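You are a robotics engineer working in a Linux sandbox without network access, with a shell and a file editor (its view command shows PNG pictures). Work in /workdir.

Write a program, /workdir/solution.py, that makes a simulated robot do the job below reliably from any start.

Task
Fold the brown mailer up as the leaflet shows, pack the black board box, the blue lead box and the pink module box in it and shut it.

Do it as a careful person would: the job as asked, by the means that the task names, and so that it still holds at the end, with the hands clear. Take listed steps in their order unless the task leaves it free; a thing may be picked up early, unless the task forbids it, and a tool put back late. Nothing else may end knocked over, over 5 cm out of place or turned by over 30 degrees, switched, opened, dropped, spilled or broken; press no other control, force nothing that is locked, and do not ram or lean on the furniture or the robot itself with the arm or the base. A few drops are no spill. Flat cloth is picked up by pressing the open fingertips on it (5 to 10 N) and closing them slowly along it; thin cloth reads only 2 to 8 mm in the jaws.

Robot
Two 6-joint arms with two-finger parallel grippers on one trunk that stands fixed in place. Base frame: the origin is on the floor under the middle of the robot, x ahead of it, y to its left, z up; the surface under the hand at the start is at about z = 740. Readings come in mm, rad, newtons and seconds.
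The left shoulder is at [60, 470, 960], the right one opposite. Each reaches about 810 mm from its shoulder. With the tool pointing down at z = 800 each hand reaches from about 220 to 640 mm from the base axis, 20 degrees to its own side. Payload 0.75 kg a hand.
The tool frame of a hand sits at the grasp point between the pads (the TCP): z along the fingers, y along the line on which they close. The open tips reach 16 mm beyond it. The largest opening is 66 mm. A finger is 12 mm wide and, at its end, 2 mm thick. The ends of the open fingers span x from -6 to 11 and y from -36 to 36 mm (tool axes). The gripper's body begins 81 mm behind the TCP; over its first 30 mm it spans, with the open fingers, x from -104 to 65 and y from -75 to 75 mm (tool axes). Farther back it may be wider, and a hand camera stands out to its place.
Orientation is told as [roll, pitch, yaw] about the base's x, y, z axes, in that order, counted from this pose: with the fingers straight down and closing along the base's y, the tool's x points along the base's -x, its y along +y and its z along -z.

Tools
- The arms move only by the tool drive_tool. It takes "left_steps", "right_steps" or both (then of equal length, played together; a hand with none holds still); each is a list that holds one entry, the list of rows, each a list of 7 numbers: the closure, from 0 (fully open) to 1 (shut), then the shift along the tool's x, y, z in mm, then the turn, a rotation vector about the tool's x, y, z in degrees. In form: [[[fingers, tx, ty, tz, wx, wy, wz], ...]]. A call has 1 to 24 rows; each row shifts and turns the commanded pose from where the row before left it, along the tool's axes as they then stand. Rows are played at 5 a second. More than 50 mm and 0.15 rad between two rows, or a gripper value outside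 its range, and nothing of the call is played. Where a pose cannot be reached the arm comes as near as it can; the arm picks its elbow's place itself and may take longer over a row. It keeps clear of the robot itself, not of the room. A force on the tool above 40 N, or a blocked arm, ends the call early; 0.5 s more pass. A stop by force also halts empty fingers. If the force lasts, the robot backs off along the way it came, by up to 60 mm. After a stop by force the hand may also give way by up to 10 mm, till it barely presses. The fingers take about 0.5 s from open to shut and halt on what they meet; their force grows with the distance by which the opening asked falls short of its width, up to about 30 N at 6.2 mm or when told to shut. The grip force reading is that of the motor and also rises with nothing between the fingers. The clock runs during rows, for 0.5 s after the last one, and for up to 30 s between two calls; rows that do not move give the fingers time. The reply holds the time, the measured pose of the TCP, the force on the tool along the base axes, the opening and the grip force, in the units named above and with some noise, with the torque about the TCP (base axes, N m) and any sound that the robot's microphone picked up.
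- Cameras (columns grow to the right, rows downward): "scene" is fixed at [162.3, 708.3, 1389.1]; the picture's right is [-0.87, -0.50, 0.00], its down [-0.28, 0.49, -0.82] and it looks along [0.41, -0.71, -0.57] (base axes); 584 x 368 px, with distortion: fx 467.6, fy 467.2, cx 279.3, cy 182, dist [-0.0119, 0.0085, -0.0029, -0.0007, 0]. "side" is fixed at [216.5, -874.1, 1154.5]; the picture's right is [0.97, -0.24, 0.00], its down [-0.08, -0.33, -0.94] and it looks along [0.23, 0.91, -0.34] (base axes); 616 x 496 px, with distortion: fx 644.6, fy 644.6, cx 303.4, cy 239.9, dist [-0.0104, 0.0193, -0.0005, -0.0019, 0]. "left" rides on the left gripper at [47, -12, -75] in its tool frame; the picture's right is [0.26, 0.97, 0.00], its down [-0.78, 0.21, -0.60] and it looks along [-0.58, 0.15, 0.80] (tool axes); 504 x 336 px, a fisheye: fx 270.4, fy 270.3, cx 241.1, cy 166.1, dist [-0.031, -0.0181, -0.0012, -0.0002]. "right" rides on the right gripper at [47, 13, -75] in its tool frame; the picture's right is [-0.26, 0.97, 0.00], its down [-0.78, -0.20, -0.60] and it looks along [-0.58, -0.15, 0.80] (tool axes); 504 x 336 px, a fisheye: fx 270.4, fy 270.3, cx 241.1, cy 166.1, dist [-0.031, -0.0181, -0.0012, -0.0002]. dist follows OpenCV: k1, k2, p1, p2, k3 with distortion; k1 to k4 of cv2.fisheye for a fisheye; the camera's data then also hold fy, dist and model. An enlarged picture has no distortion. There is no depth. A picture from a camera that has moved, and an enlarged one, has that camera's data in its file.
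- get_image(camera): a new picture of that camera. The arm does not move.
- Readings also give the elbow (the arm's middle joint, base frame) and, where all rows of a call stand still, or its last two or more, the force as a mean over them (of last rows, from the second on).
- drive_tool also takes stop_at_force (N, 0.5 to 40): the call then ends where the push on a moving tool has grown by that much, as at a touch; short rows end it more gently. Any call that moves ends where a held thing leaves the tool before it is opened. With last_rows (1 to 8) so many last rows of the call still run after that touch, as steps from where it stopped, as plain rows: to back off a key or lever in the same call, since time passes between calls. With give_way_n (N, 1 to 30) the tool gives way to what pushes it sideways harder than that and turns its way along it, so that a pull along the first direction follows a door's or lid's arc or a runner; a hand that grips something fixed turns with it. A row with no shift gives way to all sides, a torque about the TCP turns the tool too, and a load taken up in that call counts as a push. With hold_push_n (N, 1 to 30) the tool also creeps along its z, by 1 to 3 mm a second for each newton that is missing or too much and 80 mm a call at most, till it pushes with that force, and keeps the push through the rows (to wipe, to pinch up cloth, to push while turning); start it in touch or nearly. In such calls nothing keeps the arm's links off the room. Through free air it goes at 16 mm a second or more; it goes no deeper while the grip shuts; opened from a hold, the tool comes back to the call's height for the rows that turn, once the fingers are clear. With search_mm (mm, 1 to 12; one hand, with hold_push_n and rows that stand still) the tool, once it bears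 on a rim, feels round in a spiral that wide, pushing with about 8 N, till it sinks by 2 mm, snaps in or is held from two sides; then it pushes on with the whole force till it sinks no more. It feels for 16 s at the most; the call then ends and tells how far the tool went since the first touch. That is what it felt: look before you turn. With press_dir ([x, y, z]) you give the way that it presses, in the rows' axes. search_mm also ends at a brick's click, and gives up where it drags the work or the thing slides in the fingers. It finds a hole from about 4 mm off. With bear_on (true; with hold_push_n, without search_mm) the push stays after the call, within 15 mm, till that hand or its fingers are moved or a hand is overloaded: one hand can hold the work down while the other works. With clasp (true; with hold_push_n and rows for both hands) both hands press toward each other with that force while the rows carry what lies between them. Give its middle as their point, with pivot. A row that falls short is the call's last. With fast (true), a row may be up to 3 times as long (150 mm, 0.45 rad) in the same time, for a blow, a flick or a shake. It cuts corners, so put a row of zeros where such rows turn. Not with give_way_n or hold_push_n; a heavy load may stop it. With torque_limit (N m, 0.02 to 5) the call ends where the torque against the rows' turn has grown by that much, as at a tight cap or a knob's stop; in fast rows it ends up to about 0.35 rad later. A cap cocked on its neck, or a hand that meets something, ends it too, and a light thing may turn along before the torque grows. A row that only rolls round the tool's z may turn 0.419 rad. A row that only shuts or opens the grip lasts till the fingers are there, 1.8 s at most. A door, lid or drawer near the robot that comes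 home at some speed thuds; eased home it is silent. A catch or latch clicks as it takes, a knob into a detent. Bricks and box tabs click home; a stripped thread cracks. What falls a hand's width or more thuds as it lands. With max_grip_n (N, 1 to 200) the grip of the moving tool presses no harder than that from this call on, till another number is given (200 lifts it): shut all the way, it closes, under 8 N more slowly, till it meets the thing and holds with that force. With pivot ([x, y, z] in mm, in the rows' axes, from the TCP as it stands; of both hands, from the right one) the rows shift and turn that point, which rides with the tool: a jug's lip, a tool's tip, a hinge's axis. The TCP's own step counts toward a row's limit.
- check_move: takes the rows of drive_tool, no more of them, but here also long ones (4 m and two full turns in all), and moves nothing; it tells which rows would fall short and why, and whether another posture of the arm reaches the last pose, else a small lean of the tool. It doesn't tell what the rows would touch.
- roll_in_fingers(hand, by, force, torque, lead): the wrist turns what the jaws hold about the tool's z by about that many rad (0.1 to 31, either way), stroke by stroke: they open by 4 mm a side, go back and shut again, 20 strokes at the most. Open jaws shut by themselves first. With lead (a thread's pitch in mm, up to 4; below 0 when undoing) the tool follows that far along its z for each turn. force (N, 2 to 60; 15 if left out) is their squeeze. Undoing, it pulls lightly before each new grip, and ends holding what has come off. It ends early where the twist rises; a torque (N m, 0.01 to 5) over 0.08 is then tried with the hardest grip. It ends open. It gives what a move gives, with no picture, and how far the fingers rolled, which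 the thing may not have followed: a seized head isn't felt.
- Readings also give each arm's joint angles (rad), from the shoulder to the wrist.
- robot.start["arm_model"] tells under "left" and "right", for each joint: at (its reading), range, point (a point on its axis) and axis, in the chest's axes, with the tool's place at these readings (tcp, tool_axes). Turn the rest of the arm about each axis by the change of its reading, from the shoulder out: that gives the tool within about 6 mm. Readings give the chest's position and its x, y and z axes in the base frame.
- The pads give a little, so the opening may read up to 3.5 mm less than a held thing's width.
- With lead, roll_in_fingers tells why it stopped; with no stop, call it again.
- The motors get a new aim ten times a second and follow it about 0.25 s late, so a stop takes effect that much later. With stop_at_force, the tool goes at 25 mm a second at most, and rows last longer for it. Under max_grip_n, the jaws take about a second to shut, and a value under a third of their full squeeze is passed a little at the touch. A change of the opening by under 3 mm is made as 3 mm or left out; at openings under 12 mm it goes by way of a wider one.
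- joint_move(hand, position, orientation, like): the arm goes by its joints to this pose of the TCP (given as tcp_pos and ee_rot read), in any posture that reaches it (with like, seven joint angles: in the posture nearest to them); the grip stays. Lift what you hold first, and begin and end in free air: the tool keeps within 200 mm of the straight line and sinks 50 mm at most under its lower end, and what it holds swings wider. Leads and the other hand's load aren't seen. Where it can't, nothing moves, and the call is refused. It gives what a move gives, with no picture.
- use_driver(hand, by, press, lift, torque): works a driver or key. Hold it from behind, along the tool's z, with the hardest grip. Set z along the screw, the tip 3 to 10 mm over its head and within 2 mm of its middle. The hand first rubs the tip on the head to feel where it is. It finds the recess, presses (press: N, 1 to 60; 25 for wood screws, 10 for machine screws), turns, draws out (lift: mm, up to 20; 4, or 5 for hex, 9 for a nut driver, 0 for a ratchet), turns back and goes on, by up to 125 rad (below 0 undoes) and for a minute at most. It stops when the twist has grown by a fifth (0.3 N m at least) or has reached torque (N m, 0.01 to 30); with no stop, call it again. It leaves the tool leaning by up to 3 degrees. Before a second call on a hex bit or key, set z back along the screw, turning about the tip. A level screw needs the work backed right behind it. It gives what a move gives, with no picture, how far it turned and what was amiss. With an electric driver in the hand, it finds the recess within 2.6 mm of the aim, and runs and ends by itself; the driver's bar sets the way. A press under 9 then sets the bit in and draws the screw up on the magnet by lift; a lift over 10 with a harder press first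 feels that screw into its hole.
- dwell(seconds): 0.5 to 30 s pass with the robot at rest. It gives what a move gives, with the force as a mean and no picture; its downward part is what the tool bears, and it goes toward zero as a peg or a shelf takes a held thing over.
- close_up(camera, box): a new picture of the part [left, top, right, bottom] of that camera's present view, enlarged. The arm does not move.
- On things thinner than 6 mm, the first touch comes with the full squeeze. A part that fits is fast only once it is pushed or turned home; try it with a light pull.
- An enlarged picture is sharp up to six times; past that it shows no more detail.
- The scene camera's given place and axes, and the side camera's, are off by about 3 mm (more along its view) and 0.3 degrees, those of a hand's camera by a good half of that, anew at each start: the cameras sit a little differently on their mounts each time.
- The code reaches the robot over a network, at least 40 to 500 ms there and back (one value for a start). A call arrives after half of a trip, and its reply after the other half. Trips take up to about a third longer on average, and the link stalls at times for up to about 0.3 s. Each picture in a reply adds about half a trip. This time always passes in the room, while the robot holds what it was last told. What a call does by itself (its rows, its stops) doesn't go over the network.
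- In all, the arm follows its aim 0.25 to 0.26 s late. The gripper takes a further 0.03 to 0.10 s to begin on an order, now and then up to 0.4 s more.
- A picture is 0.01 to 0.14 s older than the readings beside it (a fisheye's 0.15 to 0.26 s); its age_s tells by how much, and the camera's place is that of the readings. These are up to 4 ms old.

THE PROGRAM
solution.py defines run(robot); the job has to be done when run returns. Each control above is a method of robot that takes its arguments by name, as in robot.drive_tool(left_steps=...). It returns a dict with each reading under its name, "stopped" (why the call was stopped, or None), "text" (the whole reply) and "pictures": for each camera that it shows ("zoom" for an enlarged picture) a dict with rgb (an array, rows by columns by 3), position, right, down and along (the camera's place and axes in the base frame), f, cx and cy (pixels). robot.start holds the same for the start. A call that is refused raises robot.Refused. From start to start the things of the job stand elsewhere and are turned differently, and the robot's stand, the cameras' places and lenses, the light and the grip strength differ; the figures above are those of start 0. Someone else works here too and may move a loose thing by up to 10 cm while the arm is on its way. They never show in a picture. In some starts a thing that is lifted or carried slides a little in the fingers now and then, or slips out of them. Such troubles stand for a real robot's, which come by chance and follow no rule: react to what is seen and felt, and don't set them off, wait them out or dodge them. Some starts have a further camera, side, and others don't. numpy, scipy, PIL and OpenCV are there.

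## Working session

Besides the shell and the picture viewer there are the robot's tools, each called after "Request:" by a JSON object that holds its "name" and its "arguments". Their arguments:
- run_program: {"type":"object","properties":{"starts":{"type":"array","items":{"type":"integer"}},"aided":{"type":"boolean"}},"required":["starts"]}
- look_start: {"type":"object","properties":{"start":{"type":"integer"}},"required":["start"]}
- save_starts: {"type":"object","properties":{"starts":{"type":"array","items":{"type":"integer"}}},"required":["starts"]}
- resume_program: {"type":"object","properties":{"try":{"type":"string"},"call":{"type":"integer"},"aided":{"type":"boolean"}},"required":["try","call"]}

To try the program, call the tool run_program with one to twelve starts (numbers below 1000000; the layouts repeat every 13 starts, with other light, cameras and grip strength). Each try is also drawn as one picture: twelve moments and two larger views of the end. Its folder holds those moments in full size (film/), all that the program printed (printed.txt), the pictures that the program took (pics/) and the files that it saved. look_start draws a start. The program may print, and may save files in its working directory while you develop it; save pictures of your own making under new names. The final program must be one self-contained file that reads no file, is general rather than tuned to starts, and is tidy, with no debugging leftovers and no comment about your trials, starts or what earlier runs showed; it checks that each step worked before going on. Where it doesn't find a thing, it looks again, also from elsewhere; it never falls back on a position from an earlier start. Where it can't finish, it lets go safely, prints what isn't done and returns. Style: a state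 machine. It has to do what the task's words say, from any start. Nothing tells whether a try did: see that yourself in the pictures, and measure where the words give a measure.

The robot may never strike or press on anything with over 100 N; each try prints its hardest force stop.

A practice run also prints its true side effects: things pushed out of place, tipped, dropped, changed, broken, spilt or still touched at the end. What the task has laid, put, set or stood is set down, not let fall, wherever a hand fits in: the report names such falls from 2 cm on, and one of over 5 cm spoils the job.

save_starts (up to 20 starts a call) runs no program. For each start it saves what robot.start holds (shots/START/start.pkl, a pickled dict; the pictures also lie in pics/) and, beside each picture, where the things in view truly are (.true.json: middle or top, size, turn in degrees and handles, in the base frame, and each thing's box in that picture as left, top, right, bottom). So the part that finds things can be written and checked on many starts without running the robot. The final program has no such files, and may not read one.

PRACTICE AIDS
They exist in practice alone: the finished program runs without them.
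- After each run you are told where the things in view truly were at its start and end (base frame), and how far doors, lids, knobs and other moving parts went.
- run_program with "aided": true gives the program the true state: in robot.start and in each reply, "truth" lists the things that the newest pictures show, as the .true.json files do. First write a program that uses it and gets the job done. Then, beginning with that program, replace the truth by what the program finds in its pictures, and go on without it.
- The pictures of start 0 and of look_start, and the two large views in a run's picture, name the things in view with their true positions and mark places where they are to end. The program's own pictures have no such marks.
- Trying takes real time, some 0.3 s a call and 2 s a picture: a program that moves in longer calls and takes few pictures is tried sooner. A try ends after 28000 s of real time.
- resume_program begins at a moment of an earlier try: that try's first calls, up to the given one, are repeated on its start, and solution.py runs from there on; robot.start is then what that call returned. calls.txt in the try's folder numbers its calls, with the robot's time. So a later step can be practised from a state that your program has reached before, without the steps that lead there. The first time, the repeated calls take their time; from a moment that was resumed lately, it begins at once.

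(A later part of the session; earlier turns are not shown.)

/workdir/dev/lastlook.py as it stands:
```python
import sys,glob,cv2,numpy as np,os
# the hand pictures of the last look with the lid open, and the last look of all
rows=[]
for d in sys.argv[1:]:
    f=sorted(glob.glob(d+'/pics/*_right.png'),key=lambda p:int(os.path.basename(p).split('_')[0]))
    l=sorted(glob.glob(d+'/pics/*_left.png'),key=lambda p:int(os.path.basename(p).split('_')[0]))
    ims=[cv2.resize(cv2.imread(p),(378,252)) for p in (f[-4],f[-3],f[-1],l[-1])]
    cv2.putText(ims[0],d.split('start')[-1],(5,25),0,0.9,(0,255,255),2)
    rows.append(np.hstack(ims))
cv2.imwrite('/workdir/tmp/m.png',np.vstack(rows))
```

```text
truly, parts that move: brown mailer left outer wall turns from 90 (shut) to 0 (open) degrees: -0 at the start, -2.1 to 90.6 on the way, 89.6 at the end; brown mailer left front ear turns from 90 (shut) to 0 (open) degrees: -0 at the start, -67 to 157.2 on the way, 89.7 at the end; brown mailer left wall top turns from 90 (shut) to 0 (open) degrees: 0 at the start, -0.8 to 99.1 on the way, 94.3 at the end; brown mailer left inner wall turns from 90 (shut) to 0 (open) degrees: 0 at the start, -0.2 to 103.6 on the way, 85 at the end; brown mailer right front ear turns from 90 (shut) to 0 (open) degrees: -0 at the start, -67 to 151.4 on the way, 89.5 at the end; brown mailer left back ear turns from 90 (shut) to 0 (open) degrees: 0 at the start, -70.4 to 150.6 on the way, 89.5 at the end; brown mailer right outer wall turns from 90 (shut) to 0 (open) degrees: -0 at the start, -0.1 to 90.6 on the way, 89.5 at the end; brown mailer front wall turns from 90 (shut) to 0 (open) degrees: 0 at the start, 0 to 159 on the way, 89.4 at the end
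The mailer is folded, packed and shut.

start 140: the program ran to its end; ended at 1773 s after 925 calls; force stops 0; side effects: none; picture: runs/119_start140/film.png
truly, at the start (base frame, mm): brown mailer middle [350.0, -101.0, 741.0], turned -54.0 degrees; black board box middle [637.0, -208.0, 749.0], turned 85.0 degrees; brown mailer inside top [353.0, -99.0, 743.0], turned -54.0 degrees; blue lead box middle [385.0, 238.0, 750.0], turned -59.0 degrees; pink module box middle [414.0, -385.0, 757.0], turned -52.0 degrees; brown mailer right front ear middle [355.0, -252.0, 741.0], turned to -0.0 degrees (shut 90.0, open 0.0); brown mailer right outer wall middle [427.0, -209.0, 741.0], turned to -0.0 degrees (shut 90.0, open 0.0); brown mailer right wall top middle [446.0, -235.0, 741.0], turned to 0.0 degrees (shut 90.0, open 0.0); brown mailer front wall middle [281.0, -151.0, 741.0], turned to 0.0 degrees (shut 90.0, open 0.0); brown mailer right inner wall middle [465.0, -260.0, 741.0], turned to 0.0 degrees (shut 90.0, open 0.0); brown mailer left outer wall middle [272.0, 6.0, 741.0], turned to -0.0 degrees (shut 90.0, open 0.0); brown mailer left wall top middle [253.0, 32.0, 741.0], turned to 0.0 degrees (shut 90.0, open 0.0); brown mailer left inner wall middle [234.0, 58.0, 741.0], turned to 0.0 degrees (shut 90.0, open 0.0); brown mailer left back ear middle [344.0, 49.0, 741.0], turned to 0.0 degrees (shut 90.0, open 0.0); brown mailer right back ear middle [491.0, -153.0, 741.0], turned to 0.0 degrees (shut 90.0, open 0.0); brown mailer left front ear middle [208.0, -50.0, 741.0], turned to -0.0 degrees (shut 90.0, open 0.0)
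truly, at the end (base frame, mm): brown mailer middle [411.0, -22.0, 741.0], turned -85.0 degrees; black board box middle [420.0, -77.0, 752.0], turned -171.0 degrees; brown mailer inside top [415.0, -21.0, 743.0], turned -85.0 degrees; blue lead box middle [415.0, 38.0, 753.0], turned -175.0 degrees; pink module box middle [415.0, -19.0, 760.0], turned 6.0 degrees; brown mailer left wall top middle [402.0, 78.0, 799.0], turned to 93.6 degrees (shut 90.0, open 0.0); brown mailer right wall top middle [420.0, -122.0, 799.0], turned to 92.3 degrees (shut 90.0, open 0.0); brown mailer left front ear middle [370.0, 75.0, 769.0], turned to 89.8 degrees (shut 90.0, open 0.0); brown mailer right front ear middle [388.0, -124.0, 769.0], turned to 89.5 degrees (shut 90.0, open 0.0); brown mailer left lid wing middle [404.0, 70.0, 776.0], turned to 91.0 degrees (shut 90.0, open 0.0); brown mailer left outer wall middle [402.0, 81.0, 771.0], turned to 89.6 degrees (shut 90.0, open 0.0); brown mailer left inner wall middle [402.0, 74.0, 771.0], turned to 85.7 degrees (shut 90.0, open 0.0); brown mailer right lid wing middle [420.0, -112.0, 776.0], turned to 93.9 degrees (shut 90.0, open 0.0); brown mailer right outer wall middle [420.0, -125.0, 771.0], turned to 89.5 degrees (shut 90.0, open 0.0); brown mailer right inner wall middle [420.0, -118.0, 771.0], turned to 87.0 degrees (shut 90.0, open 0.0); brown mailer lid middle [412.0, -22.0, 797.0], turned to 91.5 degrees (shut 90.0, open 0.0)
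truly, parts that move: brown mailer right front ear turns from 90 (shut) to 0 (open) degrees: -0 at the start, -66.3 to 151.4 on the way, 89.5 at the end; brown mailer right outer wall turns from 90 (shut) to 0 (open) degrees: -0 at the start, -0.1 to 90.6 on the way, 89.5 at the end; brown mailer right wall top turns from 90 (shut) to 0 (open) degrees: 0 at the start, -0.5 to 98.6 on the way, 92.3 at the end; brown mailer front wall turns from 90 (shut) to 0 (open) degrees: 0 at the start, 0 to 158.7 on the way, 89.4 at the end; brown mailer right inner wall turns from 90 (shut) to 0 (open) degrees: 0 at the start, -0.2 to 109.6 on the way, 87 at the end; brown mailer left outer wall turns from 90 (shut) to 0 (open) degrees: -0 at the start, -1 to 90.5 on the way, 89.6 at the end; brown mailer left wall top turns from 90 (shut) to 0 (open) degrees: 0 at the start, -0.7 to 99.1 on the way, 93.6 at the end; brown mailer left inner wall turns from 90 (shut) to 0 (open) degrees: 0 at the start, -0.5 to 106.7 on the way, 85.7 at the end
The mailer is folded, packed and shut.

start 141: the program ran to its end; ended at 1882 s after 973 calls; force stops 0; side effects: none; picture: runs/119_start141/film.png
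truly, at the start (base frame, mm): brown mailer middle [350.0, -109.0, 741.0], turned -96.0 degrees; black board box middle [487.0, -369.0, 749.0], turned 12.0 degrees; brown mailer inside top [354.0, -110.0, 743.0], turned -96.0 degrees; blue lead box middle [419.0, 238.0, 750.0], turned -33.0 degrees; pink module box middle [591.0, -288.0, 757.0], turned 110.0 degrees; brown mailer right back ear middle [421.0, -242.0, 741.0], turned to 0.0 degrees (shut 90.0, open 0.0); brown mailer right inner wall middle [330.0, -305.0, 741.0], turned to 0.0 degrees (shut 90.0, open 0.0); brown mailer right wall top middle [334.0, -273.0, 741.0], turned to 0.0 degrees (shut 90.0, open 0.0); brown mailer right outer wall middle [337.0, -241.0, 741.0], turned to -0.0 degrees (shut 90.0, open 0.0); brown mailer right lid wing middle [508.0, -239.0, 741.0], turned to 0.0 degrees (shut 90.0, open 0.0); brown mailer right front ear middle [254.0, -225.0, 741.0], turned to -0.0 degrees (shut 90.0, open 0.0); brown mailer back wall middle [435.0, -118.0, 741.0], turned to -0.0 degrees (shut 90.0, open 0.0); brown mailer left front ear middle [278.0, 23.0, 741.0], turned to -0.0 degrees (shut 90.0, open 0.0); brown mailer left outer wall middle [363.0, 23.0, 741.0], turned to -0.0 degrees (shut 90.0, open 0.0); brown mailer left wall top middle [366.0, 55.0, 741.0], turned to 0.0 degrees (shut 90.0, open 0.0); brown mailer lid middle [518.0, -126.0, 741.0], turned to -0.0 degrees (shut 90.0, open 0.0)
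truly, at the end (base frame, mm): brown mailer middle [414.0, -21.0, 741.0], turned -88.0 degrees; black board box middle [421.0, -74.0, 752.0], turned 6.0 degrees; brown mailer inside top [418.0, -21.0, 743.0], turned -88.0 degrees; blue lead box middle [414.0, 36.0, 753.0], turned -180.0 degrees; pink module box middle [415.0, -18.0, 760.0], turned -178.0 degrees; brown mailer left wall top middle [409.0, 79.0, 799.0], turned to 93.1 degrees (shut 90.0, open 0.0); brown mailer right wall top middle [418.0, -121.0, 799.0], turned to 92.5 degrees (shut 90.0, open 0.0); brown mailer right front ear middle [386.0, -122.0, 769.0], turned to 89.5 degrees (shut 90.0, open 0.0); brown mailer left front ear middle [378.0, 78.0, 769.0], turned to 89.7 degrees (shut 90.0, open 0.0); brown mailer left lid wing middle [411.0, 71.0, 776.0], turned to 90.5 degrees (shut 90.0, open 0.0); brown mailer right lid wing middle [418.0, -112.0, 776.0], turned to 91.5 degrees (shut 90.0, open 0.0); brown mailer left outer wall middle [409.0, 82.0, 771.0], turned to 89.5 degrees (shut 90.0, open 0.0); brown mailer left inner wall middle [410.0, 75.0, 771.0], turned to 86.1 degrees (shut 90.0, open 0.0); brown mailer right outer wall middle [418.0, -125.0, 771.0], turned to 89.5 degrees (shut 90.0, open 0.0); brown mailer right inner wall middle [418.0, -117.0, 771.0], turned to 86.8 degrees (shut 90.0, open 0.0); brown mailer lid middle [414.0, -21.0, 797.0], turned to 91.5 degrees (shut 90.0, open 0.0)
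truly, parts that move: brown mailer right back ear turns from 90 (shut) to 0 (open) degrees: 0 at the start, -72.4 to 145.6 on the way, 89.5 at the end; brown mailer right inner wall turns from 90 (shut) to 0 (open) degrees: 0 at the start, -0.1 to 107.6 on the way, 86.8 at the end; brown mailer right wall top turns from 90 (shut) to 0 (open) degrees: 0 at the start, -0.2 to 99 on the way, 92.5 at the end; brown mailer right outer wall turns from 90 (shut) to 0 (open) degrees: -0 at the start, -0.1 to 90.5 on the way, 89.5 at the end; brown mailer right lid wing turns from 90 (shut) to 0 (open) degrees: 0 at the start, -36.1 to 153.5 on the way, 91.5 at the end; brown mailer right front ear turns from 90 (shut) to 0 (open) degrees: -0 at the start, -77.5 to 152.5 on the way, 89.5 at the end; brown mailer back wall turns from 90 (shut) to 0 (open) degrees: -0 at the start, -0.1 to 160.4 on the way, 91.3 at the end; brown mailer left front ear turns from 90 (shut) to 0 (open) degrees: -0 at the start, -77.5 to 157.6 on the way, 89.7 at the end
The mailer is folded, packed and shut.

start 142: the program ran to its end; ended at 1910 s after 916 calls; force stops 0; side effects: none; picture: runs/119_start142/film.png
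truly, at the start (base frame, mm): brown mailer middle [429.0, -142.0, 741.0], turned -4.0 degrees; black board box middle [290.0, -478.0, 749.0], turned -31.0 degrees; brown mailer inside top [429.0, -138.0, 743.0], turned -4.0 degrees; blue lead box middle [526.0, 289.0, 750.0], turned 37.0 degrees; pink module box middle [279.0, -291.0, 757.0], turned 112.0 degrees; brown mailer left lid wing middle [327.0, 35.0, 741.0], turned to 0.0 degrees (shut 90.0, open 0.0); brown mailer left back ear middle [310.0, -50.0, 741.0], turned to 0.0 degrees (shut 90.0, open 0.0); brown mailer lid middle [440.0, 27.0, 741.0], turned to -0.0 degrees (shut 90.0, open 0.0); brown mailer back wall middle [434.0, -57.0, 741.0], turned to -0.0 degrees (shut 90.0, open 0.0); brown mailer tuck flap middle [445.0, 107.0, 741.0], turned to -0.0 degrees (shut 90.0, open 0.0); brown mailer left outer wall middle [297.0, -134.0, 741.0], turned to -0.0 degrees (shut 90.0, open 0.0); brown mailer left wall top middle [265.0, -132.0, 741.0], turned to 0.0 degrees (shut 90.0, open 0.0); brown mailer left inner wall middle [233.0, -130.0, 741.0], turned to 0.0 degrees (shut 90.0, open 0.0); brown mailer right lid wing middle [553.0, 21.0, 741.0], turned to 0.0 degrees (shut 90.0, open 0.0); brown mailer right back ear middle [559.0, -66.0, 741.0], turned to 0.0 degrees (shut 90.0, open 0.0); brown mailer front wall middle [424.0, -227.0, 741.0], turned to 0.0 degrees (shut 90.0, open 0.0)
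truly, at the end (base frame, mm): brown mailer middle [412.0, -24.0, 741.0], turned -89.0 degrees; black board box middle [422.0, -79.0, 752.0], turned -173.0 degrees; brown mailer inside top [416.0, -24.0, 743.0], turned -89.0 degrees; blue lead box middle [419.0, 32.0, 753.0], turned -2.0 degrees; pink module box middle [418.0, -22.0, 760.0], turned 1.0 degrees; brown mailer left wall top middle [410.0, 76.0, 799.0], turned to 93.7 degrees (shut 90.0, open 0.0); brown mailer right wall top middle [414.0, -124.0, 799.0], turned to 92.5 degrees (shut 90.0, open 0.0); brown mailer left front ear middle [378.0, 75.0, 769.0], turned to 89.7 degrees (shut 90.0, open 0.0); brown mailer right front ear middle [382.0, -125.0, 769.0], turned to 89.5 degrees (shut 90.0, open 0.0); brown mailer left lid wing middle [411.0, 67.0, 776.0], turned to 93.8 degrees (shut 90.0, open 0.0); brown mailer right lid wing middle [414.0, -116.0, 776.0], turned to 88.9 degrees (shut 90.0, open 0.0); brown mailer left outer wall middle [410.0, 80.0, 771.0], turned to 89.5 degrees (shut 90.0, open 0.0); brown mailer left inner wall middle [410.0, 72.0, 771.0], turned to 85.6 degrees (shut 90.0, open 0.0); brown mailer right outer wall middle [414.0, -127.0, 771.0], turned to 89.5 degrees (shut 90.0, open 0.0); brown mailer right inner wall middle [414.0, -120.0, 771.0], turned to 86.8 degrees (shut 90.0, open 0.0); brown mailer lid middle [413.0, -24.0, 797.0], turned to 91.5 degrees (shut 90.0, open 0.0)
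truly, parts that move: brown mailer left lid wing turns from 90 (shut) to 0 (open) degrees: 0 at the start, 0 to 157 on the way, 93.8 at the end; brown mailer left back ear turns from 90 (shut) to 0 (open) degrees: 0 at the start, -73.8 to 150.6 on the way, 89.5 at the end; brown mailer lid turns from 90 (shut) to 0 (open) degrees: -0 at the start, -6.7 to 91.5 on the way, 91.5 at the end; brown mailer back wall turns from 90 (shut) to 0 (open) degrees: -0 at the start, -0.1 to 160.8 on the way, 91.3 at the end; brown mailer tuck flap turns from 90 (shut) to 0 (open) degrees: -0 at the start, -0 to 118.6 on the way, 88 at the end; brown mailer left outer wall turns from 90 (shut) to 0 (open) degrees: -0 at the start, -0.6 to 90.6 on the way, 89.5 at the end; brown mailer left wall top turns from 90 (shut) to 0 (open) degrees: 0 at the start, -0.7 to 99.1 on the way, 93.7 at the end; brown mailer left inner wall turns from 90 (shut) to 0 (open) degrees: 0 at the start, -0.3 to 109.7 on the way, 85.6 at the end
The mailer is folded, packed and shut.

start 143: the program ran to its end; ended at 1715 s after 900 calls; force stops 0; side effects: none; picture: runs/119_start143/film.png
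truly, at the start (base frame, mm): brown mailer middle [376.0, -58.0, 741.0], turned -78.0 degrees; black board box middle [497.0, -342.0, 749.0], turned -174.0 degrees; brown mailer inside top [380.0, -57.0, 743.0], turned -78.0 degrees; blue lead box middle [441.0, 276.0, 750.0], turned 47.0 degrees; pink module box middle [647.0, -234.0, 757.0], turned -85.0 degrees; brown mailer right outer wall middle [404.0, -188.0, 741.0], turned to -0.0 degrees (shut 90.0, open 0.0); brown mailer right wall top middle [410.0, -219.0, 741.0], turned to 0.0 degrees (shut 90.0, open 0.0); brown mailer right front ear middle [320.0, -198.0, 741.0], turned to -0.0 degrees (shut 90.0, open 0.0); brown mailer right inner wall middle [417.0, -251.0, 741.0], turned to 0.0 degrees (shut 90.0, open 0.0); brown mailer right back ear middle [484.0, -163.0, 741.0], turned to 0.0 degrees (shut 90.0, open 0.0); brown mailer front wall middle [293.0, -76.0, 741.0], turned to 0.0 degrees (shut 90.0, open 0.0); brown mailer left front ear middle [268.0, 46.0, 741.0], turned to -0.0 degrees (shut 90.0, open 0.0); brown mailer left wall top middle [342.0, 103.0, 741.0], turned to 0.0 degrees (shut 90.0, open 0.0); brown mailer left outer wall middle [349.0, 71.0, 741.0], turned to -0.0 degrees (shut 90.0, open 0.0); brown mailer left inner wall middle [335.0, 134.0, 741.0], turned to 0.0 degrees (shut 90.0, open 0.0); brown mailer back wall middle [460.0, -40.0, 741.0], turned to -0.0 degrees (shut 90.0, open 0.0)
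truly, at the end (base frame, mm): brown mailer middle [409.0, -19.0, 741.0], turned -88.0 degrees; black board box middle [417.0, -73.0, 752.0], turned -173.0 degrees; brown mailer inside top [413.0, -19.0, 743.0], turned -88.0 degrees; blue lead box middle [410.0, 37.0, 753.0], turned -2.0 degrees; pink module box middle [414.0, -16.0, 760.0], turned -177.0 degrees; brown mailer right wall top middle [412.0, -119.0, 799.0], turned to 92.5 degrees (shut 90.0, open 0.0); brown mailer left wall top middle [405.0, 81.0, 799.0], turned to 93.5 degrees (shut 90.0, open 0.0); brown mailer right front ear middle [380.0, -120.0, 769.0], turned to 89.5 degrees (shut 90.0, open 0.0); brown mailer left front ear middle [374.0, 80.0, 769.0], turned to 89.5 degrees (shut 90.0, open 0.0); brown mailer right lid wing middle [412.0, -111.0, 776.0], turned to 90.3 degrees (shut 90.0, open 0.0); brown mailer left lid wing middle [406.0, 73.0, 776.0], turned to 89.6 degrees (shut 90.0, open 0.0); brown mailer right outer wall middle [412.0, -122.0, 771.0], turned to 89.5 degrees (shut 90.0, open 0.0); brown mailer right inner wall middle [412.0, -115.0, 771.0], turned to 86.8 degrees (shut 90.0, open 0.0); brown mailer left outer wall middle [405.0, 85.0, 771.0], turned to 89.5 degrees (shut 90.0, open 0.0); brown mailer left inner wall middle [405.0, 78.0, 771.0], turned to 85.8 degrees (shut 90.0, open 0.0); brown mailer lid middle [409.0, -19.0, 797.0], turned to 91.5 degrees (shut 90.0, open 0.0)
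truly, parts that move: brown mailer right outer wall turns from 90 (shut) to 0 (open) degrees: -0 at the start, -0.1 to 90.5 on the way, 89.5 at the end; brown mailer right wall top turns from 90 (shut) to 0 (open) degrees: 0 at the start, -0.2 to 98.6 on the way, 92.5 at the end; brown mailer right front ear turns from 90 (shut) to 0 (open) degrees: -0 at the start, -68.2 to 152.7 on the way, 89.5 at the end; brown mailer right inner wall turns from 90 (shut) to 0 (open) degrees: 0 at the start, -0.2 to 109.9 on the way, 86.8 at the end; brown mailer right back ear turns from 90 (shut) to 0 (open) degrees: 0 at the start, -70.9 to 152.8 on the way, 89.5 at the end; brown mailer front wall turns from 90 (shut) to 0 (open) degrees: 0 at the start, -0.2 to 159.3 on the way, 89.4 at the end; brown mailer left front ear turns from 90 (shut) to 0 (open) degrees: -0 at the start, -68.2 to 155.8 on the way, 89.5 at the end; brown mailer left wall top turns from 90 (shut) to 0 (open) degrees: 0 at the start, -0.6 to 98.1 on the way, 93.5 at the end
The mailer is folded, packed and shut.

start 144: the program ran to its end; ended at 1968 s after 882 calls; force stops 0; side effects: none; picture: runs/119_start144/film.png
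truly, at the start (base frame, mm): brown mailer middle [353.0, -75.0, 741.0], turned -102.0 degrees; black board box middle [588.0, -415.0, 749.0], turned -79.0 degrees; brown mailer inside top [357.0, -76.0, 743.0], turned -102.0 degrees; blue lead box middle [612.0, 225.0, 750.0], turned 164.0 degrees; pink module box middle [500.0, -315.0, 757.0], turned -111.0 degrees; brown mailer left outer wall middle [381.0, 54.0, 741.0], turned to -0.0 degrees (shut 90.0, open 0.0); brown mailer left front ear middle [297.0, 64.0, 741.0], turned to -0.0 degrees (shut 90.0, open 0.0); brown mailer left wall top middle [387.0, 86.0, 741.0], turned to 0.0 degrees (shut 90.0, open 0.0); brown mailer front wall middle [269.0, -57.0, 741.0], turned to 0.0 degrees (shut 90.0, open 0.0); brown mailer right inner wall middle [312.0, -267.0, 741.0], turned to 0.0 degrees (shut 90.0, open 0.0); brown mailer left back ear middle [461.0, 29.0, 741.0], turned to 0.0 degrees (shut 90.0, open 0.0); brown mailer left inner wall middle [394.0, 117.0, 741.0], turned to 0.0 degrees (shut 90.0, open 0.0); brown mailer right wall top middle [318.0, -236.0, 741.0], turned to 0.0 degrees (shut 90.0, open 0.0); brown mailer back wall middle [437.0, -93.0, 741.0], turned to -0.0 degrees (shut 90.0, open 0.0); brown mailer right back ear middle [409.0, -215.0, 741.0], turned to 0.0 degrees (shut 90.0, open 0.0); brown mailer right outer wall middle [325.0, -205.0, 741.0], turned to -0.0 degrees (shut 90.0, open 0.0)
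truly, at the end (base frame, mm): brown mailer middle [406.0, -21.0, 741.0], turned -88.0 degrees; black board box middle [414.0, -75.0, 752.0], turned 3.0 degrees; brown mailer inside top [410.0, -21.0, 743.0], turned -88.0 degrees; blue lead box middle [407.0, 35.0, 753.0], turned -179.0 degrees; pink module box middle [419.0, -17.0, 760.0], turned -177.0 degrees; brown mailer right wall top middle [409.0, -121.0, 799.0], turned to 92.3 degrees (shut 90.0, open 0.0); brown mailer left wall top middle [402.0, 79.0, 799.0], turned to 94.0 degrees (shut 90.0, open 0.0); brown mailer left front ear middle [370.0, 78.0, 769.0], turned to 89.7 degrees (shut 90.0, open 0.0); brown mailer right lid wing middle [410.0, -111.0, 776.0], turned to 94.2 degrees (shut 90.0, open 0.0); brown mailer right outer wall middle [409.0, -125.0, 771.0], turned to 89.5 degrees (shut 90.0, open 0.0); brown mailer right inner wall middle [409.0, -117.0, 771.0], turned to 86.9 degrees (shut 90.0, open 0.0); brown mailer left lid wing middle [403.0, 69.0, 776.0], turned to 93.8 degrees (shut 90.0, open 0.0); brown mailer left outer wall middle [402.0, 82.0, 771.0], turned to 89.6 degrees (shut 90.0, open 0.0); brown mailer left inner wall middle [402.0, 75.0, 771.0], turned to 85.3 degrees (shut 90.0, open 0.0); brown mailer lid middle [406.0, -21.0, 797.0], turned to 91.5 degrees (shut 90.0, open 0.0); brown mailer front wall middle [349.0, -23.0, 770.0], turned to 89.4 degrees (shut 90.0, open 0.0)
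truly, parts that move: brown mailer left outer wall turns from 90 (shut) to 0 (open) degrees: -0 at the start, -0.1 to 90.5 on the way, 89.6 at the end; brown mailer left front ear turns from 90 (shut) to 0 (open) degrees: -0 at the start, -70.7 to 155.5 on the way, 89.7 at the end; brown mailer left wall top turns from 90 (shut) to 0 (open) degrees: 0 at the start, -0.7 to 99 on the way, 94 at the end; brown mailer front wall turns from 90 (shut) to 0 (open) degrees: 0 at the start, -0.3 to 160.1 on the way, 89.4 at the end; brown mailer right inner wall turns from 90 (shut) to 0 (open) degrees: 0 at the start, 0 to 109.7 on the way, 86.9 at the end; brown mailer left back ear turns from 90 (shut) to 0 (open) degrees: 0 at the start, -70.2 to 152.4 on the way, 89.5 at the end; brown mailer left inner wall turns from 90 (shut) to 0 (open) degrees: 0 at the start, -0.4 to 109.6 on the way, 85.3 at the end; brown mailer right wall top turns from 90 (shut) to 0 (open) degrees: 0 at the start, -0.2 to 98.8 on the way, 92.3 at the end
The mailer is folded, packed and shut.

start 145: the program ran to its end; ended at 1696 s after 832 calls; force stops 0; side effects: none; picture: runs/119_start145/film.png
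truly, at the start (base frame, mm): brown mailer middle [336.0, -128.0, 741.0], turned -59.0 degrees; black board box middle [342.0, -472.0, 749.0], turned 70.0 degrees; brown mailer inside top [339.0, -126.0, 743.0], turned -59.0 degrees; blue lead box middle [451.0, 279.0, 750.0], turned -8.0 degrees; pink module box middle [538.0, -341.0, 757.0], turned -135.0 degrees; brown mailer left back ear middle [344.0, 22.0, 741.0], turned to 0.0 degrees (shut 90.0, open 0.0); brown mailer right inner wall middle [436.0, -298.0, 741.0], turned to 0.0 degrees (shut 90.0, open 0.0); brown mailer left lid wing middle [425.0, 56.0, 741.0], turned to 0.0 degrees (shut 90.0, open 0.0); brown mailer left outer wall middle [268.0, -14.0, 741.0], turned to -0.0 degrees (shut 90.0, open 0.0); brown mailer left wall top middle [252.0, 14.0, 741.0], turned to 0.0 degrees (shut 90.0, open 0.0); brown mailer right wall top middle [419.0, -270.0, 741.0], turned to 0.0 degrees (shut 90.0, open 0.0); brown mailer left inner wall middle [235.0, 41.0, 741.0], turned to 0.0 degrees (shut 90.0, open 0.0); brown mailer right front ear middle [327.0, -279.0, 741.0], turned to -0.0 degrees (shut 90.0, open 0.0); brown mailer back wall middle [409.0, -85.0, 741.0], turned to -0.0 degrees (shut 90.0, open 0.0); brown mailer right outer wall middle [403.0, -242.0, 741.0], turned to -0.0 degrees (shut 90.0, open 0.0); brown mailer lid middle [481.0, -42.0, 741.0], turned to -0.0 degrees (shut 90.0, open 0.0)
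truly, at the end (base frame, mm): brown mailer middle [411.0, -23.0, 741.0], turned -86.0 degrees; black board box middle [416.0, -75.0, 752.0], turned 7.0 degrees; brown mailer inside top [415.0, -23.0, 743.0], turned -86.0 degrees; blue lead box middle [414.0, 35.0, 753.0], turned 3.0 degrees; pink module box middle [415.0, -18.0, 760.0], turned 9.0 degrees; brown mailer left wall top middle [404.0, 77.0, 799.0], turned to 93.2 degrees (shut 90.0, open 0.0); brown mailer right wall top middle [417.0, -123.0, 799.0], turned to 92.3 degrees (shut 90.0, open 0.0); brown mailer left front ear middle [372.0, 75.0, 769.0], turned to 89.8 degrees (shut 90.0, open 0.0); brown mailer right front ear middle [386.0, -125.0, 769.0], turned to 89.5 degrees (shut 90.0, open 0.0); brown mailer left lid wing middle [405.0, 68.0, 776.0], turned to 90.8 degrees (shut 90.0, open 0.0); brown mailer left outer wall middle [404.0, 80.0, 771.0], turned to 89.5 degrees (shut 90.0, open 0.0); brown mailer right lid wing middle [417.0, -114.0, 776.0], turned to 92.2 degrees (shut 90.0, open 0.0); brown mailer left inner wall middle [404.0, 73.0, 771.0], turned to 86.1 degrees (shut 90.0, open 0.0); brown mailer right outer wall middle [418.0, -126.0, 771.0], turned to 89.5 degrees (shut 90.0, open 0.0); brown mailer right inner wall middle [417.0, -119.0, 771.0], turned to 86.9 degrees (shut 90.0, open 0.0); brown mailer lid middle [411.0, -23.0, 797.0], turned to 91.5 degrees (shut 90.0, open 0.0)
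truly, parts that move: brown mailer left back ear turns from 90 (shut) to 0 (open) degrees: 0 at the start, -75.3 to 150.4 on the way, 89.5 at the end; brown mailer right inner wall turns from 90 (shut) to 0 (open) degrees: 0 at the start, -0.2 to 108.2 on the way, 86.9 at the end; brown mailer left lid wing turns from 90 (shut) to 0 (open) degrees: 0 at the start, 0 to 152.2 on the way, 90.8 at the end; brown mailer left outer wall turns from 90 (shut) to 0 (open) degrees: -0 at the start, -0.7 to 90.6 on the way, 89.5 at the end; brown mailer left wall top turns from 90 (shut) to 0 (open) degrees: 0 at the start, -0.7 to 98.5 on the way, 93.2 at the end; brown mailer right wall top turns from 90 (shut) to 0 (open) degrees: 0 at the start, -0.2 to 98.7 on the way, 92.3 at the end; brown mailer left inner wall turns from 90 (shut) to 0 (open) degrees: 0 at the start, -0.1 to 109.4 on the way, 86.1 at the end; brown mailer right front ear turns from 90 (shut) to 0 (open) degrees: -0 at the start, -72.4 to 147.9 on the way, 89.5 at the end
The mailer is folded, packed and shut.

start 146: the program ran to its end; ended at 1701 s after 889 calls; force stops 0; side effects: none; picture: runs/119_start146/film.png
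truly, at the start (base frame, mm): brown mailer middle [319.0, -11.0, 741.0], turned -89.0 degrees; black board box middle [348.0, -380.0, 749.0], turned 141.0 degrees; brown mailer inside top [323.0, -11.0, 743.0], turned -89.0 degrees; blue lead box middle [452.0, 225.0, 750.0], turned -5.0 degrees; pink module box middle [465.0, -290.0, 757.0], turned -82.0 degrees; brown mailer left outer wall middle [318.0, 122.0, 741.0], turned to -0.0 degrees (shut 90.0, open 0.0); brown mailer back wall middle [405.0, -10.0, 741.0], turned to -0.0 degrees (shut 90.0, open 0.0); brown mailer left back ear middle [402.0, 115.0, 741.0], turned to 0.0 degrees (shut 90.0, open 0.0); brown mailer left wall top middle [318.0, 154.0, 741.0], turned to 0.0 degrees (shut 90.0, open 0.0); brown mailer front wall middle [234.0, -12.0, 741.0], turned to 0.0 degrees (shut 90.0, open 0.0); brown mailer left front ear middle [234.0, 113.0, 741.0], turned to -0.0 degrees (shut 90.0, open 0.0); brown mailer left inner wall middle [317.0, 186.0, 741.0], turned to 0.0 degrees (shut 90.0, open 0.0); brown mailer left lid wing middle [488.0, 104.0, 741.0], turned to 0.0 degrees (shut 90.0, open 0.0); brown mailer lid middle [489.0, -9.0, 741.0], turned to -0.0 degrees (shut 90.0, open 0.0); brown mailer right wall top middle [321.0, -176.0, 741.0], turned to 0.0 degrees (shut 90.0, open 0.0); brown mailer right inner wall middle [321.0, -208.0, 741.0], turned to 0.0 degrees (shut 90.0, open 0.0)
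truly, at the end (base frame, mm): brown mailer middle [419.0, -11.0, 741.0], turned -89.0 degrees; black board box middle [425.0, -63.0, 752.0], turned -177.0 degrees; brown mailer inside top [423.0, -11.0, 743.0], turned -89.0 degrees; blue lead box middle [423.0, 47.0, 753.0], turned -1.0 degrees; pink module box middle [424.0, -7.0, 760.0], turned -179.0 degrees; brown mailer right wall top middle [421.0, -111.0, 799.0], turned to 92.5 degrees (shut 90.0, open 0.0); brown mailer left wall top middle [417.0, 89.0, 799.0], turned to 94.1 degrees (shut 90.0, open 0.0); brown mailer right front ear middle [389.0, -112.0, 769.0], turned to 89.5 degrees (shut 90.0, open 0.0); brown mailer left front ear middle [385.0, 89.0, 769.0], turned to 89.7 degrees (shut 90.0, open 0.0); brown mailer right lid wing middle [421.0, -102.0, 776.0], turned to 91.2 degrees (shut 90.0, open 0.0); brown mailer right outer wall middle [421.0, -114.0, 771.0], turned to 89.5 degrees (shut 90.0, open 0.0); brown mailer left lid wing middle [418.0, 81.0, 776.0], turned to 91.0 degrees (shut 90.0, open 0.0); brown mailer right inner wall middle [421.0, -107.0, 771.0], turned to 86.8 degrees (shut 90.0, open 0.0); brown mailer left outer wall middle [417.0, 93.0, 771.0], turned to 89.5 degrees (shut 90.0, open 0.0); brown mailer left inner wall middle [417.0, 86.0, 771.0], turned to 85.2 degrees (shut 90.0, open 0.0); brown mailer lid middle [419.0, -11.0, 797.0], turned to 91.5 degrees (shut 90.0, open 0.0)
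truly, parts that move: brown mailer left outer wall turns from 90 (shut) to 0 (open) degrees: -0 at the start, -2.2 to 90.4 on the way, 89.5 at the end; brown mailer back wall turns from 90 (shut) to 0 (open) degrees: -0 at the start, -0.1 to 159.2 on the way, 91.3 at the end; brown mailer left back ear turns from 90 (shut) to 0 (open) degrees: 0 at the start, -68.7 to 148.6 on the way, 89.5 at the end; brown mailer left wall top turns from 90 (shut) to 0 (open) degrees: 0 at the start, -0.6 to 98.5 on the way, 94.1 at the end; brown mailer front wall turns from 90 (shut) to 0 (open) degrees: 0 at the start, 0 to 160 on the way, 89.4 at the end; brown mailer left front ear turns from 90 (shut) to 0 (open) degrees: -0 at the start, -70.3 to 157.7 on the way, 89.7 at the end; brown mailer left inner wall turns from 90 (shut) to 0 (open) degrees: 0 at the start, -0.2 to 110.4 on the way, 85.2 at the end; brown mailer left lid wing turns from 90 (shut) to 0 (open) degrees: 0 at the start, 0 to 152.5 on the way, 91 at the end
The mailer is folded, packed and shut.

start 147: the program ran to its end; ended at 1970 s after 941 calls; force stops 0; side effects: none; picture: runs/119_start147/film.png
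truly, at the start (base frame, mm): brown mailer middle [398.0, -119.0, 741.0], turned -111.0 degrees; black board box middle [574.0, -363.0, 749.0], turned -156.0 degrees; brown mailer inside top [401.0, -120.0, 743.0], turned -111.0 degrees; blue lead box middle [557.0, 314.0, 750.0], turned -136.0 degrees; pink module box middle [446.0, -351.0, 757.0], turned 108.0 degrees; brown mailer right inner wall middle [328.0, -303.0, 741.0], turned to 0.0 degrees (shut 90.0, open 0.0); brown mailer right wall top middle [339.0, -273.0, 741.0], turned to 0.0 degrees (shut 90.0, open 0.0); brown mailer right outer wall middle [351.0, -243.0, 741.0], turned to -0.0 degrees (shut 90.0, open 0.0); brown mailer left front ear middle [363.0, 28.0, 741.0], turned to -0.0 degrees (shut 90.0, open 0.0); brown mailer right front ear middle [275.0, -206.0, 741.0], turned to -0.0 degrees (shut 90.0, open 0.0); brown mailer right back ear middle [432.0, -265.0, 741.0], turned to 0.0 degrees (shut 90.0, open 0.0); brown mailer left outer wall middle [445.0, 5.0, 741.0], turned to -0.0 degrees (shut 90.0, open 0.0); brown mailer left wall top middle [456.0, 35.0, 741.0], turned to 0.0 degrees (shut 90.0, open 0.0); brown mailer front wall middle [318.0, -89.0, 741.0], turned to 0.0 degrees (shut 90.0, open 0.0); brown mailer left inner wall middle [467.0, 65.0, 741.0], turned to 0.0 degrees (shut 90.0, open 0.0); brown mailer right lid wing middle [517.0, -285.0, 741.0], turned to 0.0 degrees (shut 90.0, open 0.0)
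truly, at the end (base frame, mm): brown mailer middle [418.0, -29.0, 741.0], turned -86.0 degrees; black board box middle [428.0, -83.0, 752.0], turned 9.0 degrees; brown mailer inside top [422.0, -29.0, 743.0], turned -86.0 degrees; blue lead box middle [414.0, 26.0, 753.0], turned -179.0 degrees; pink module box middle [421.0, -28.0, 760.0], turned -174.0 degrees; brown mailer left wall top middle [410.0, 71.0, 799.0], turned to 93.7 degrees (shut 90.0, open 0.0); brown mailer right wall top middle [425.0, -129.0, 799.0], turned to 92.4 degrees (shut 90.0, open 0.0); brown mailer left front ear middle [379.0, 69.0, 769.0], turned to 89.7 degrees (shut 90.0, open 0.0); brown mailer right front ear middle [393.0, -131.0, 769.0], turned to 89.5 degrees (shut 90.0, open 0.0); brown mailer left lid wing middle [412.0, 62.0, 776.0], turned to 93.4 degrees (shut 90.0, open 0.0); brown mailer left outer wall middle [410.0, 74.0, 771.0], turned to 89.6 degrees (shut 90.0, open 0.0); brown mailer left inner wall middle [411.0, 67.0, 771.0], turned to 85.6 degrees (shut 90.0, open 0.0); brown mailer right lid wing middle [425.0, -120.0, 776.0], turned to 92.5 degrees (shut 90.0, open 0.0); brown mailer right outer wall middle [425.0, -132.0, 771.0], turned to 89.5 degrees (shut 90.0, open 0.0); brown mailer right inner wall middle [425.0, -125.0, 771.0], turned to 86.9 degrees (shut 90.0, open 0.0); brown mailer lid middle [418.0, -29.0, 797.0], turned to 91.5 degrees (shut 90.0, open 0.0)
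truly, parts that move: brown mailer right inner wall turns from 90 (shut) to 0 (open) degrees: 0 at the start, 0 to 109.5 on the way, 86.9 at the end; brown mailer right wall top turns from 90 (shut) to 0 (open) degrees: 0 at the start, -0.3 to 98.7 on the way, 92.4 at the end; brown mailer right outer wall turns from 90 (shut) to 0 (open) degrees: -0 at the start, -0.1 to 90.6 on the way, 89.5 at the end; brown mailer left front ear turns from 90 (shut) to 0 (open) degrees: -0 at the start, -69.9 to 157.3 on the way, 89.7 at the end; brown mailer right front ear turns from 90 (shut) to 0 (open) degrees: -0 at the start, -69.9 to 153.3 on the way, 89.5 at the end; brown mailer right back ear turns from 90 (shut) to 0 (open) degrees: 0 at the start, -70.8 to 150.4 on the way, 89.5 at the end; brown mailer left outer wall turns from 90 (shut) to 0 (open) degrees: -0 at the start, -1.4 to 90.6 on the way, 89.6 at the end; brown mailer left wall top turns from 90 (shut) to 0 (open) degrees: 0 at the start, -0.6 to 98.6 on the way, 93.7 at the end
The mailer is folded, packed and shut.

start 148: the program ran to its end; ended at 2078 s after 837 calls; force stops 0; side effects: none; picture: runs/119_start148/film.png
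truly, at the start (base frame, mm): brown mailer middle [322.0, 14.0, 741.0], turned -84.0 degrees; black board box middle [491.0, -435.0, 749.0], turned 21.0 degrees; brown mailer inside top [326.0, 15.0, 743.0], turned -84.0 degrees; blue lead box middle [567.0, 263.0, 750.0], turned -77.0 degrees; pink module box middle [413.0, -306.0, 757.0], turned 126.0 degrees; brown mailer right inner wall middle [342.0, -181.0, 741.0], turned to 0.0 degrees (shut 90.0, open 0.0); brown mailer right wall top middle [339.0, -150.0, 741.0], turned to 0.0 degrees (shut 90.0, open 0.0); brown mailer right outer wall middle [335.0, -118.0, 741.0], turned to -0.0 degrees (shut 90.0, open 0.0); brown mailer right back ear middle [418.0, -101.0, 741.0], turned to 0.0 degrees (shut 90.0, open 0.0); brown mailer back wall middle [407.0, 23.0, 741.0], turned to -0.0 degrees (shut 90.0, open 0.0); brown mailer right front ear middle [251.0, -118.0, 741.0], turned to -0.0 degrees (shut 90.0, open 0.0); brown mailer left outer wall middle [308.0, 146.0, 741.0], turned to -0.0 degrees (shut 90.0, open 0.0); brown mailer left back ear middle [393.0, 147.0, 741.0], turned to 0.0 degrees (shut 90.0, open 0.0); brown mailer front wall middle [237.0, 6.0, 741.0], turned to 0.0 degrees (shut 90.0, open 0.0); brown mailer left wall top middle [305.0, 178.0, 741.0], turned to 0.0 degrees (shut 90.0, open 0.0); brown mailer lid middle [490.0, 32.0, 741.0], turned to -0.0 degrees (shut 90.0, open 0.0)
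truly, at the end (base frame, mm): brown mailer middle [408.0, -24.0, 741.0], turned -87.0 degrees; black board box middle [416.0, -74.0, 752.0], turned 5.0 degrees; brown mailer inside top [412.0, -24.0, 743.0], turned -87.0 degrees; blue lead box middle [412.0, 34.0, 753.0], turned 0.0 degrees; pink module box middle [415.0, -16.0, 760.0], turned -177.0 degrees; brown mailer left wall top middle [403.0, 76.0, 799.0], turned to 94.1 degrees (shut 90.0, open 0.0); brown mailer right wall top middle [413.0, -124.0, 799.0], turned to 92.4 degrees (shut 90.0, open 0.0); brown mailer right front ear middle [382.0, -126.0, 769.0], turned to 89.5 degrees (shut 90.0, open 0.0); brown mailer left front ear middle [372.0, 74.0, 769.0], turned to 89.6 degrees (shut 90.0, open 0.0); brown mailer right lid wing middle [414.0, -115.0, 776.0], turned to 92.1 degrees (shut 90.0, open 0.0); brown mailer left lid wing middle [404.0, 67.0, 776.0], turned to 91.3 degrees (shut 90.0, open 0.0); brown mailer left outer wall middle [403.0, 79.0, 771.0], turned to 89.5 degrees (shut 90.0, open 0.0); brown mailer right outer wall middle [414.0, -128.0, 771.0], turned to 89.5 degrees (shut 90.0, open 0.0); brown mailer right inner wall middle [413.0, -120.0, 771.0], turned to 86.9 degrees (shut 90.0, open 0.0); brown mailer left inner wall middle [404.0, 72.0, 771.0], turned to 85.2 degrees (shut 90.0, open 0.0); brown mailer lid middle [409.0, -24.0, 797.0], turned to 91.5 degrees (shut 90.0, open 0.0)
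truly, parts that move: brown mailer right inner wall turns from 90 (shut) to 0 (open) degrees: 0 at the start, 0 to 109.4 on the way, 86.9 at the end; brown mailer right wall top turns from 90 (shut) to 0 (open) degrees: 0 at the start, -0.1 to 98 on the way, 92.4 at the end; brown mailer right outer wall turns from 90 (shut) to 0 (open) degrees: -0 at the start, -0.1 to 90.6 on the way, 89.5 at the end; brown mailer right back ear turns from 90 (shut) to 0 (open) degrees: 0 at the start, -70.6 to 154.5 on the way, 89.5 at the end; brown mailer back wall turns from 90 (shut) to 0 (open) degrees: -0 at the start, -0.1 to 159.8 on the way, 91.3 at the end; brown mailer right front ear turns from 90 (shut) to 0 (open) degrees: -0 at the start, -71.6 to 151.2 on the way, 89.5 at the end; brown mailer left outer wall turns from 90 (shut) to 0 (open) degrees: -0 at the start, -1.8 to 90.6 on the way, 89.5 at the end; brown mailer left back ear turns from 90 (shut) to 0 (open) degrees: 0 at the start, -70.6 to 149.8 on the way, 89.5 at the end
The mailer is folded, packed and shut.
```

```bash
cd /workdir; python3 dev/lastlook.py runs/119_start13[789] runs/119_start14[012]; cp tmp/m.png tmp/m1.png; python3 dev/lastlook.py runs/119_start14[3-8]; cp tmp/m.png tmp/m2.png
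```

```text
(no output)
```

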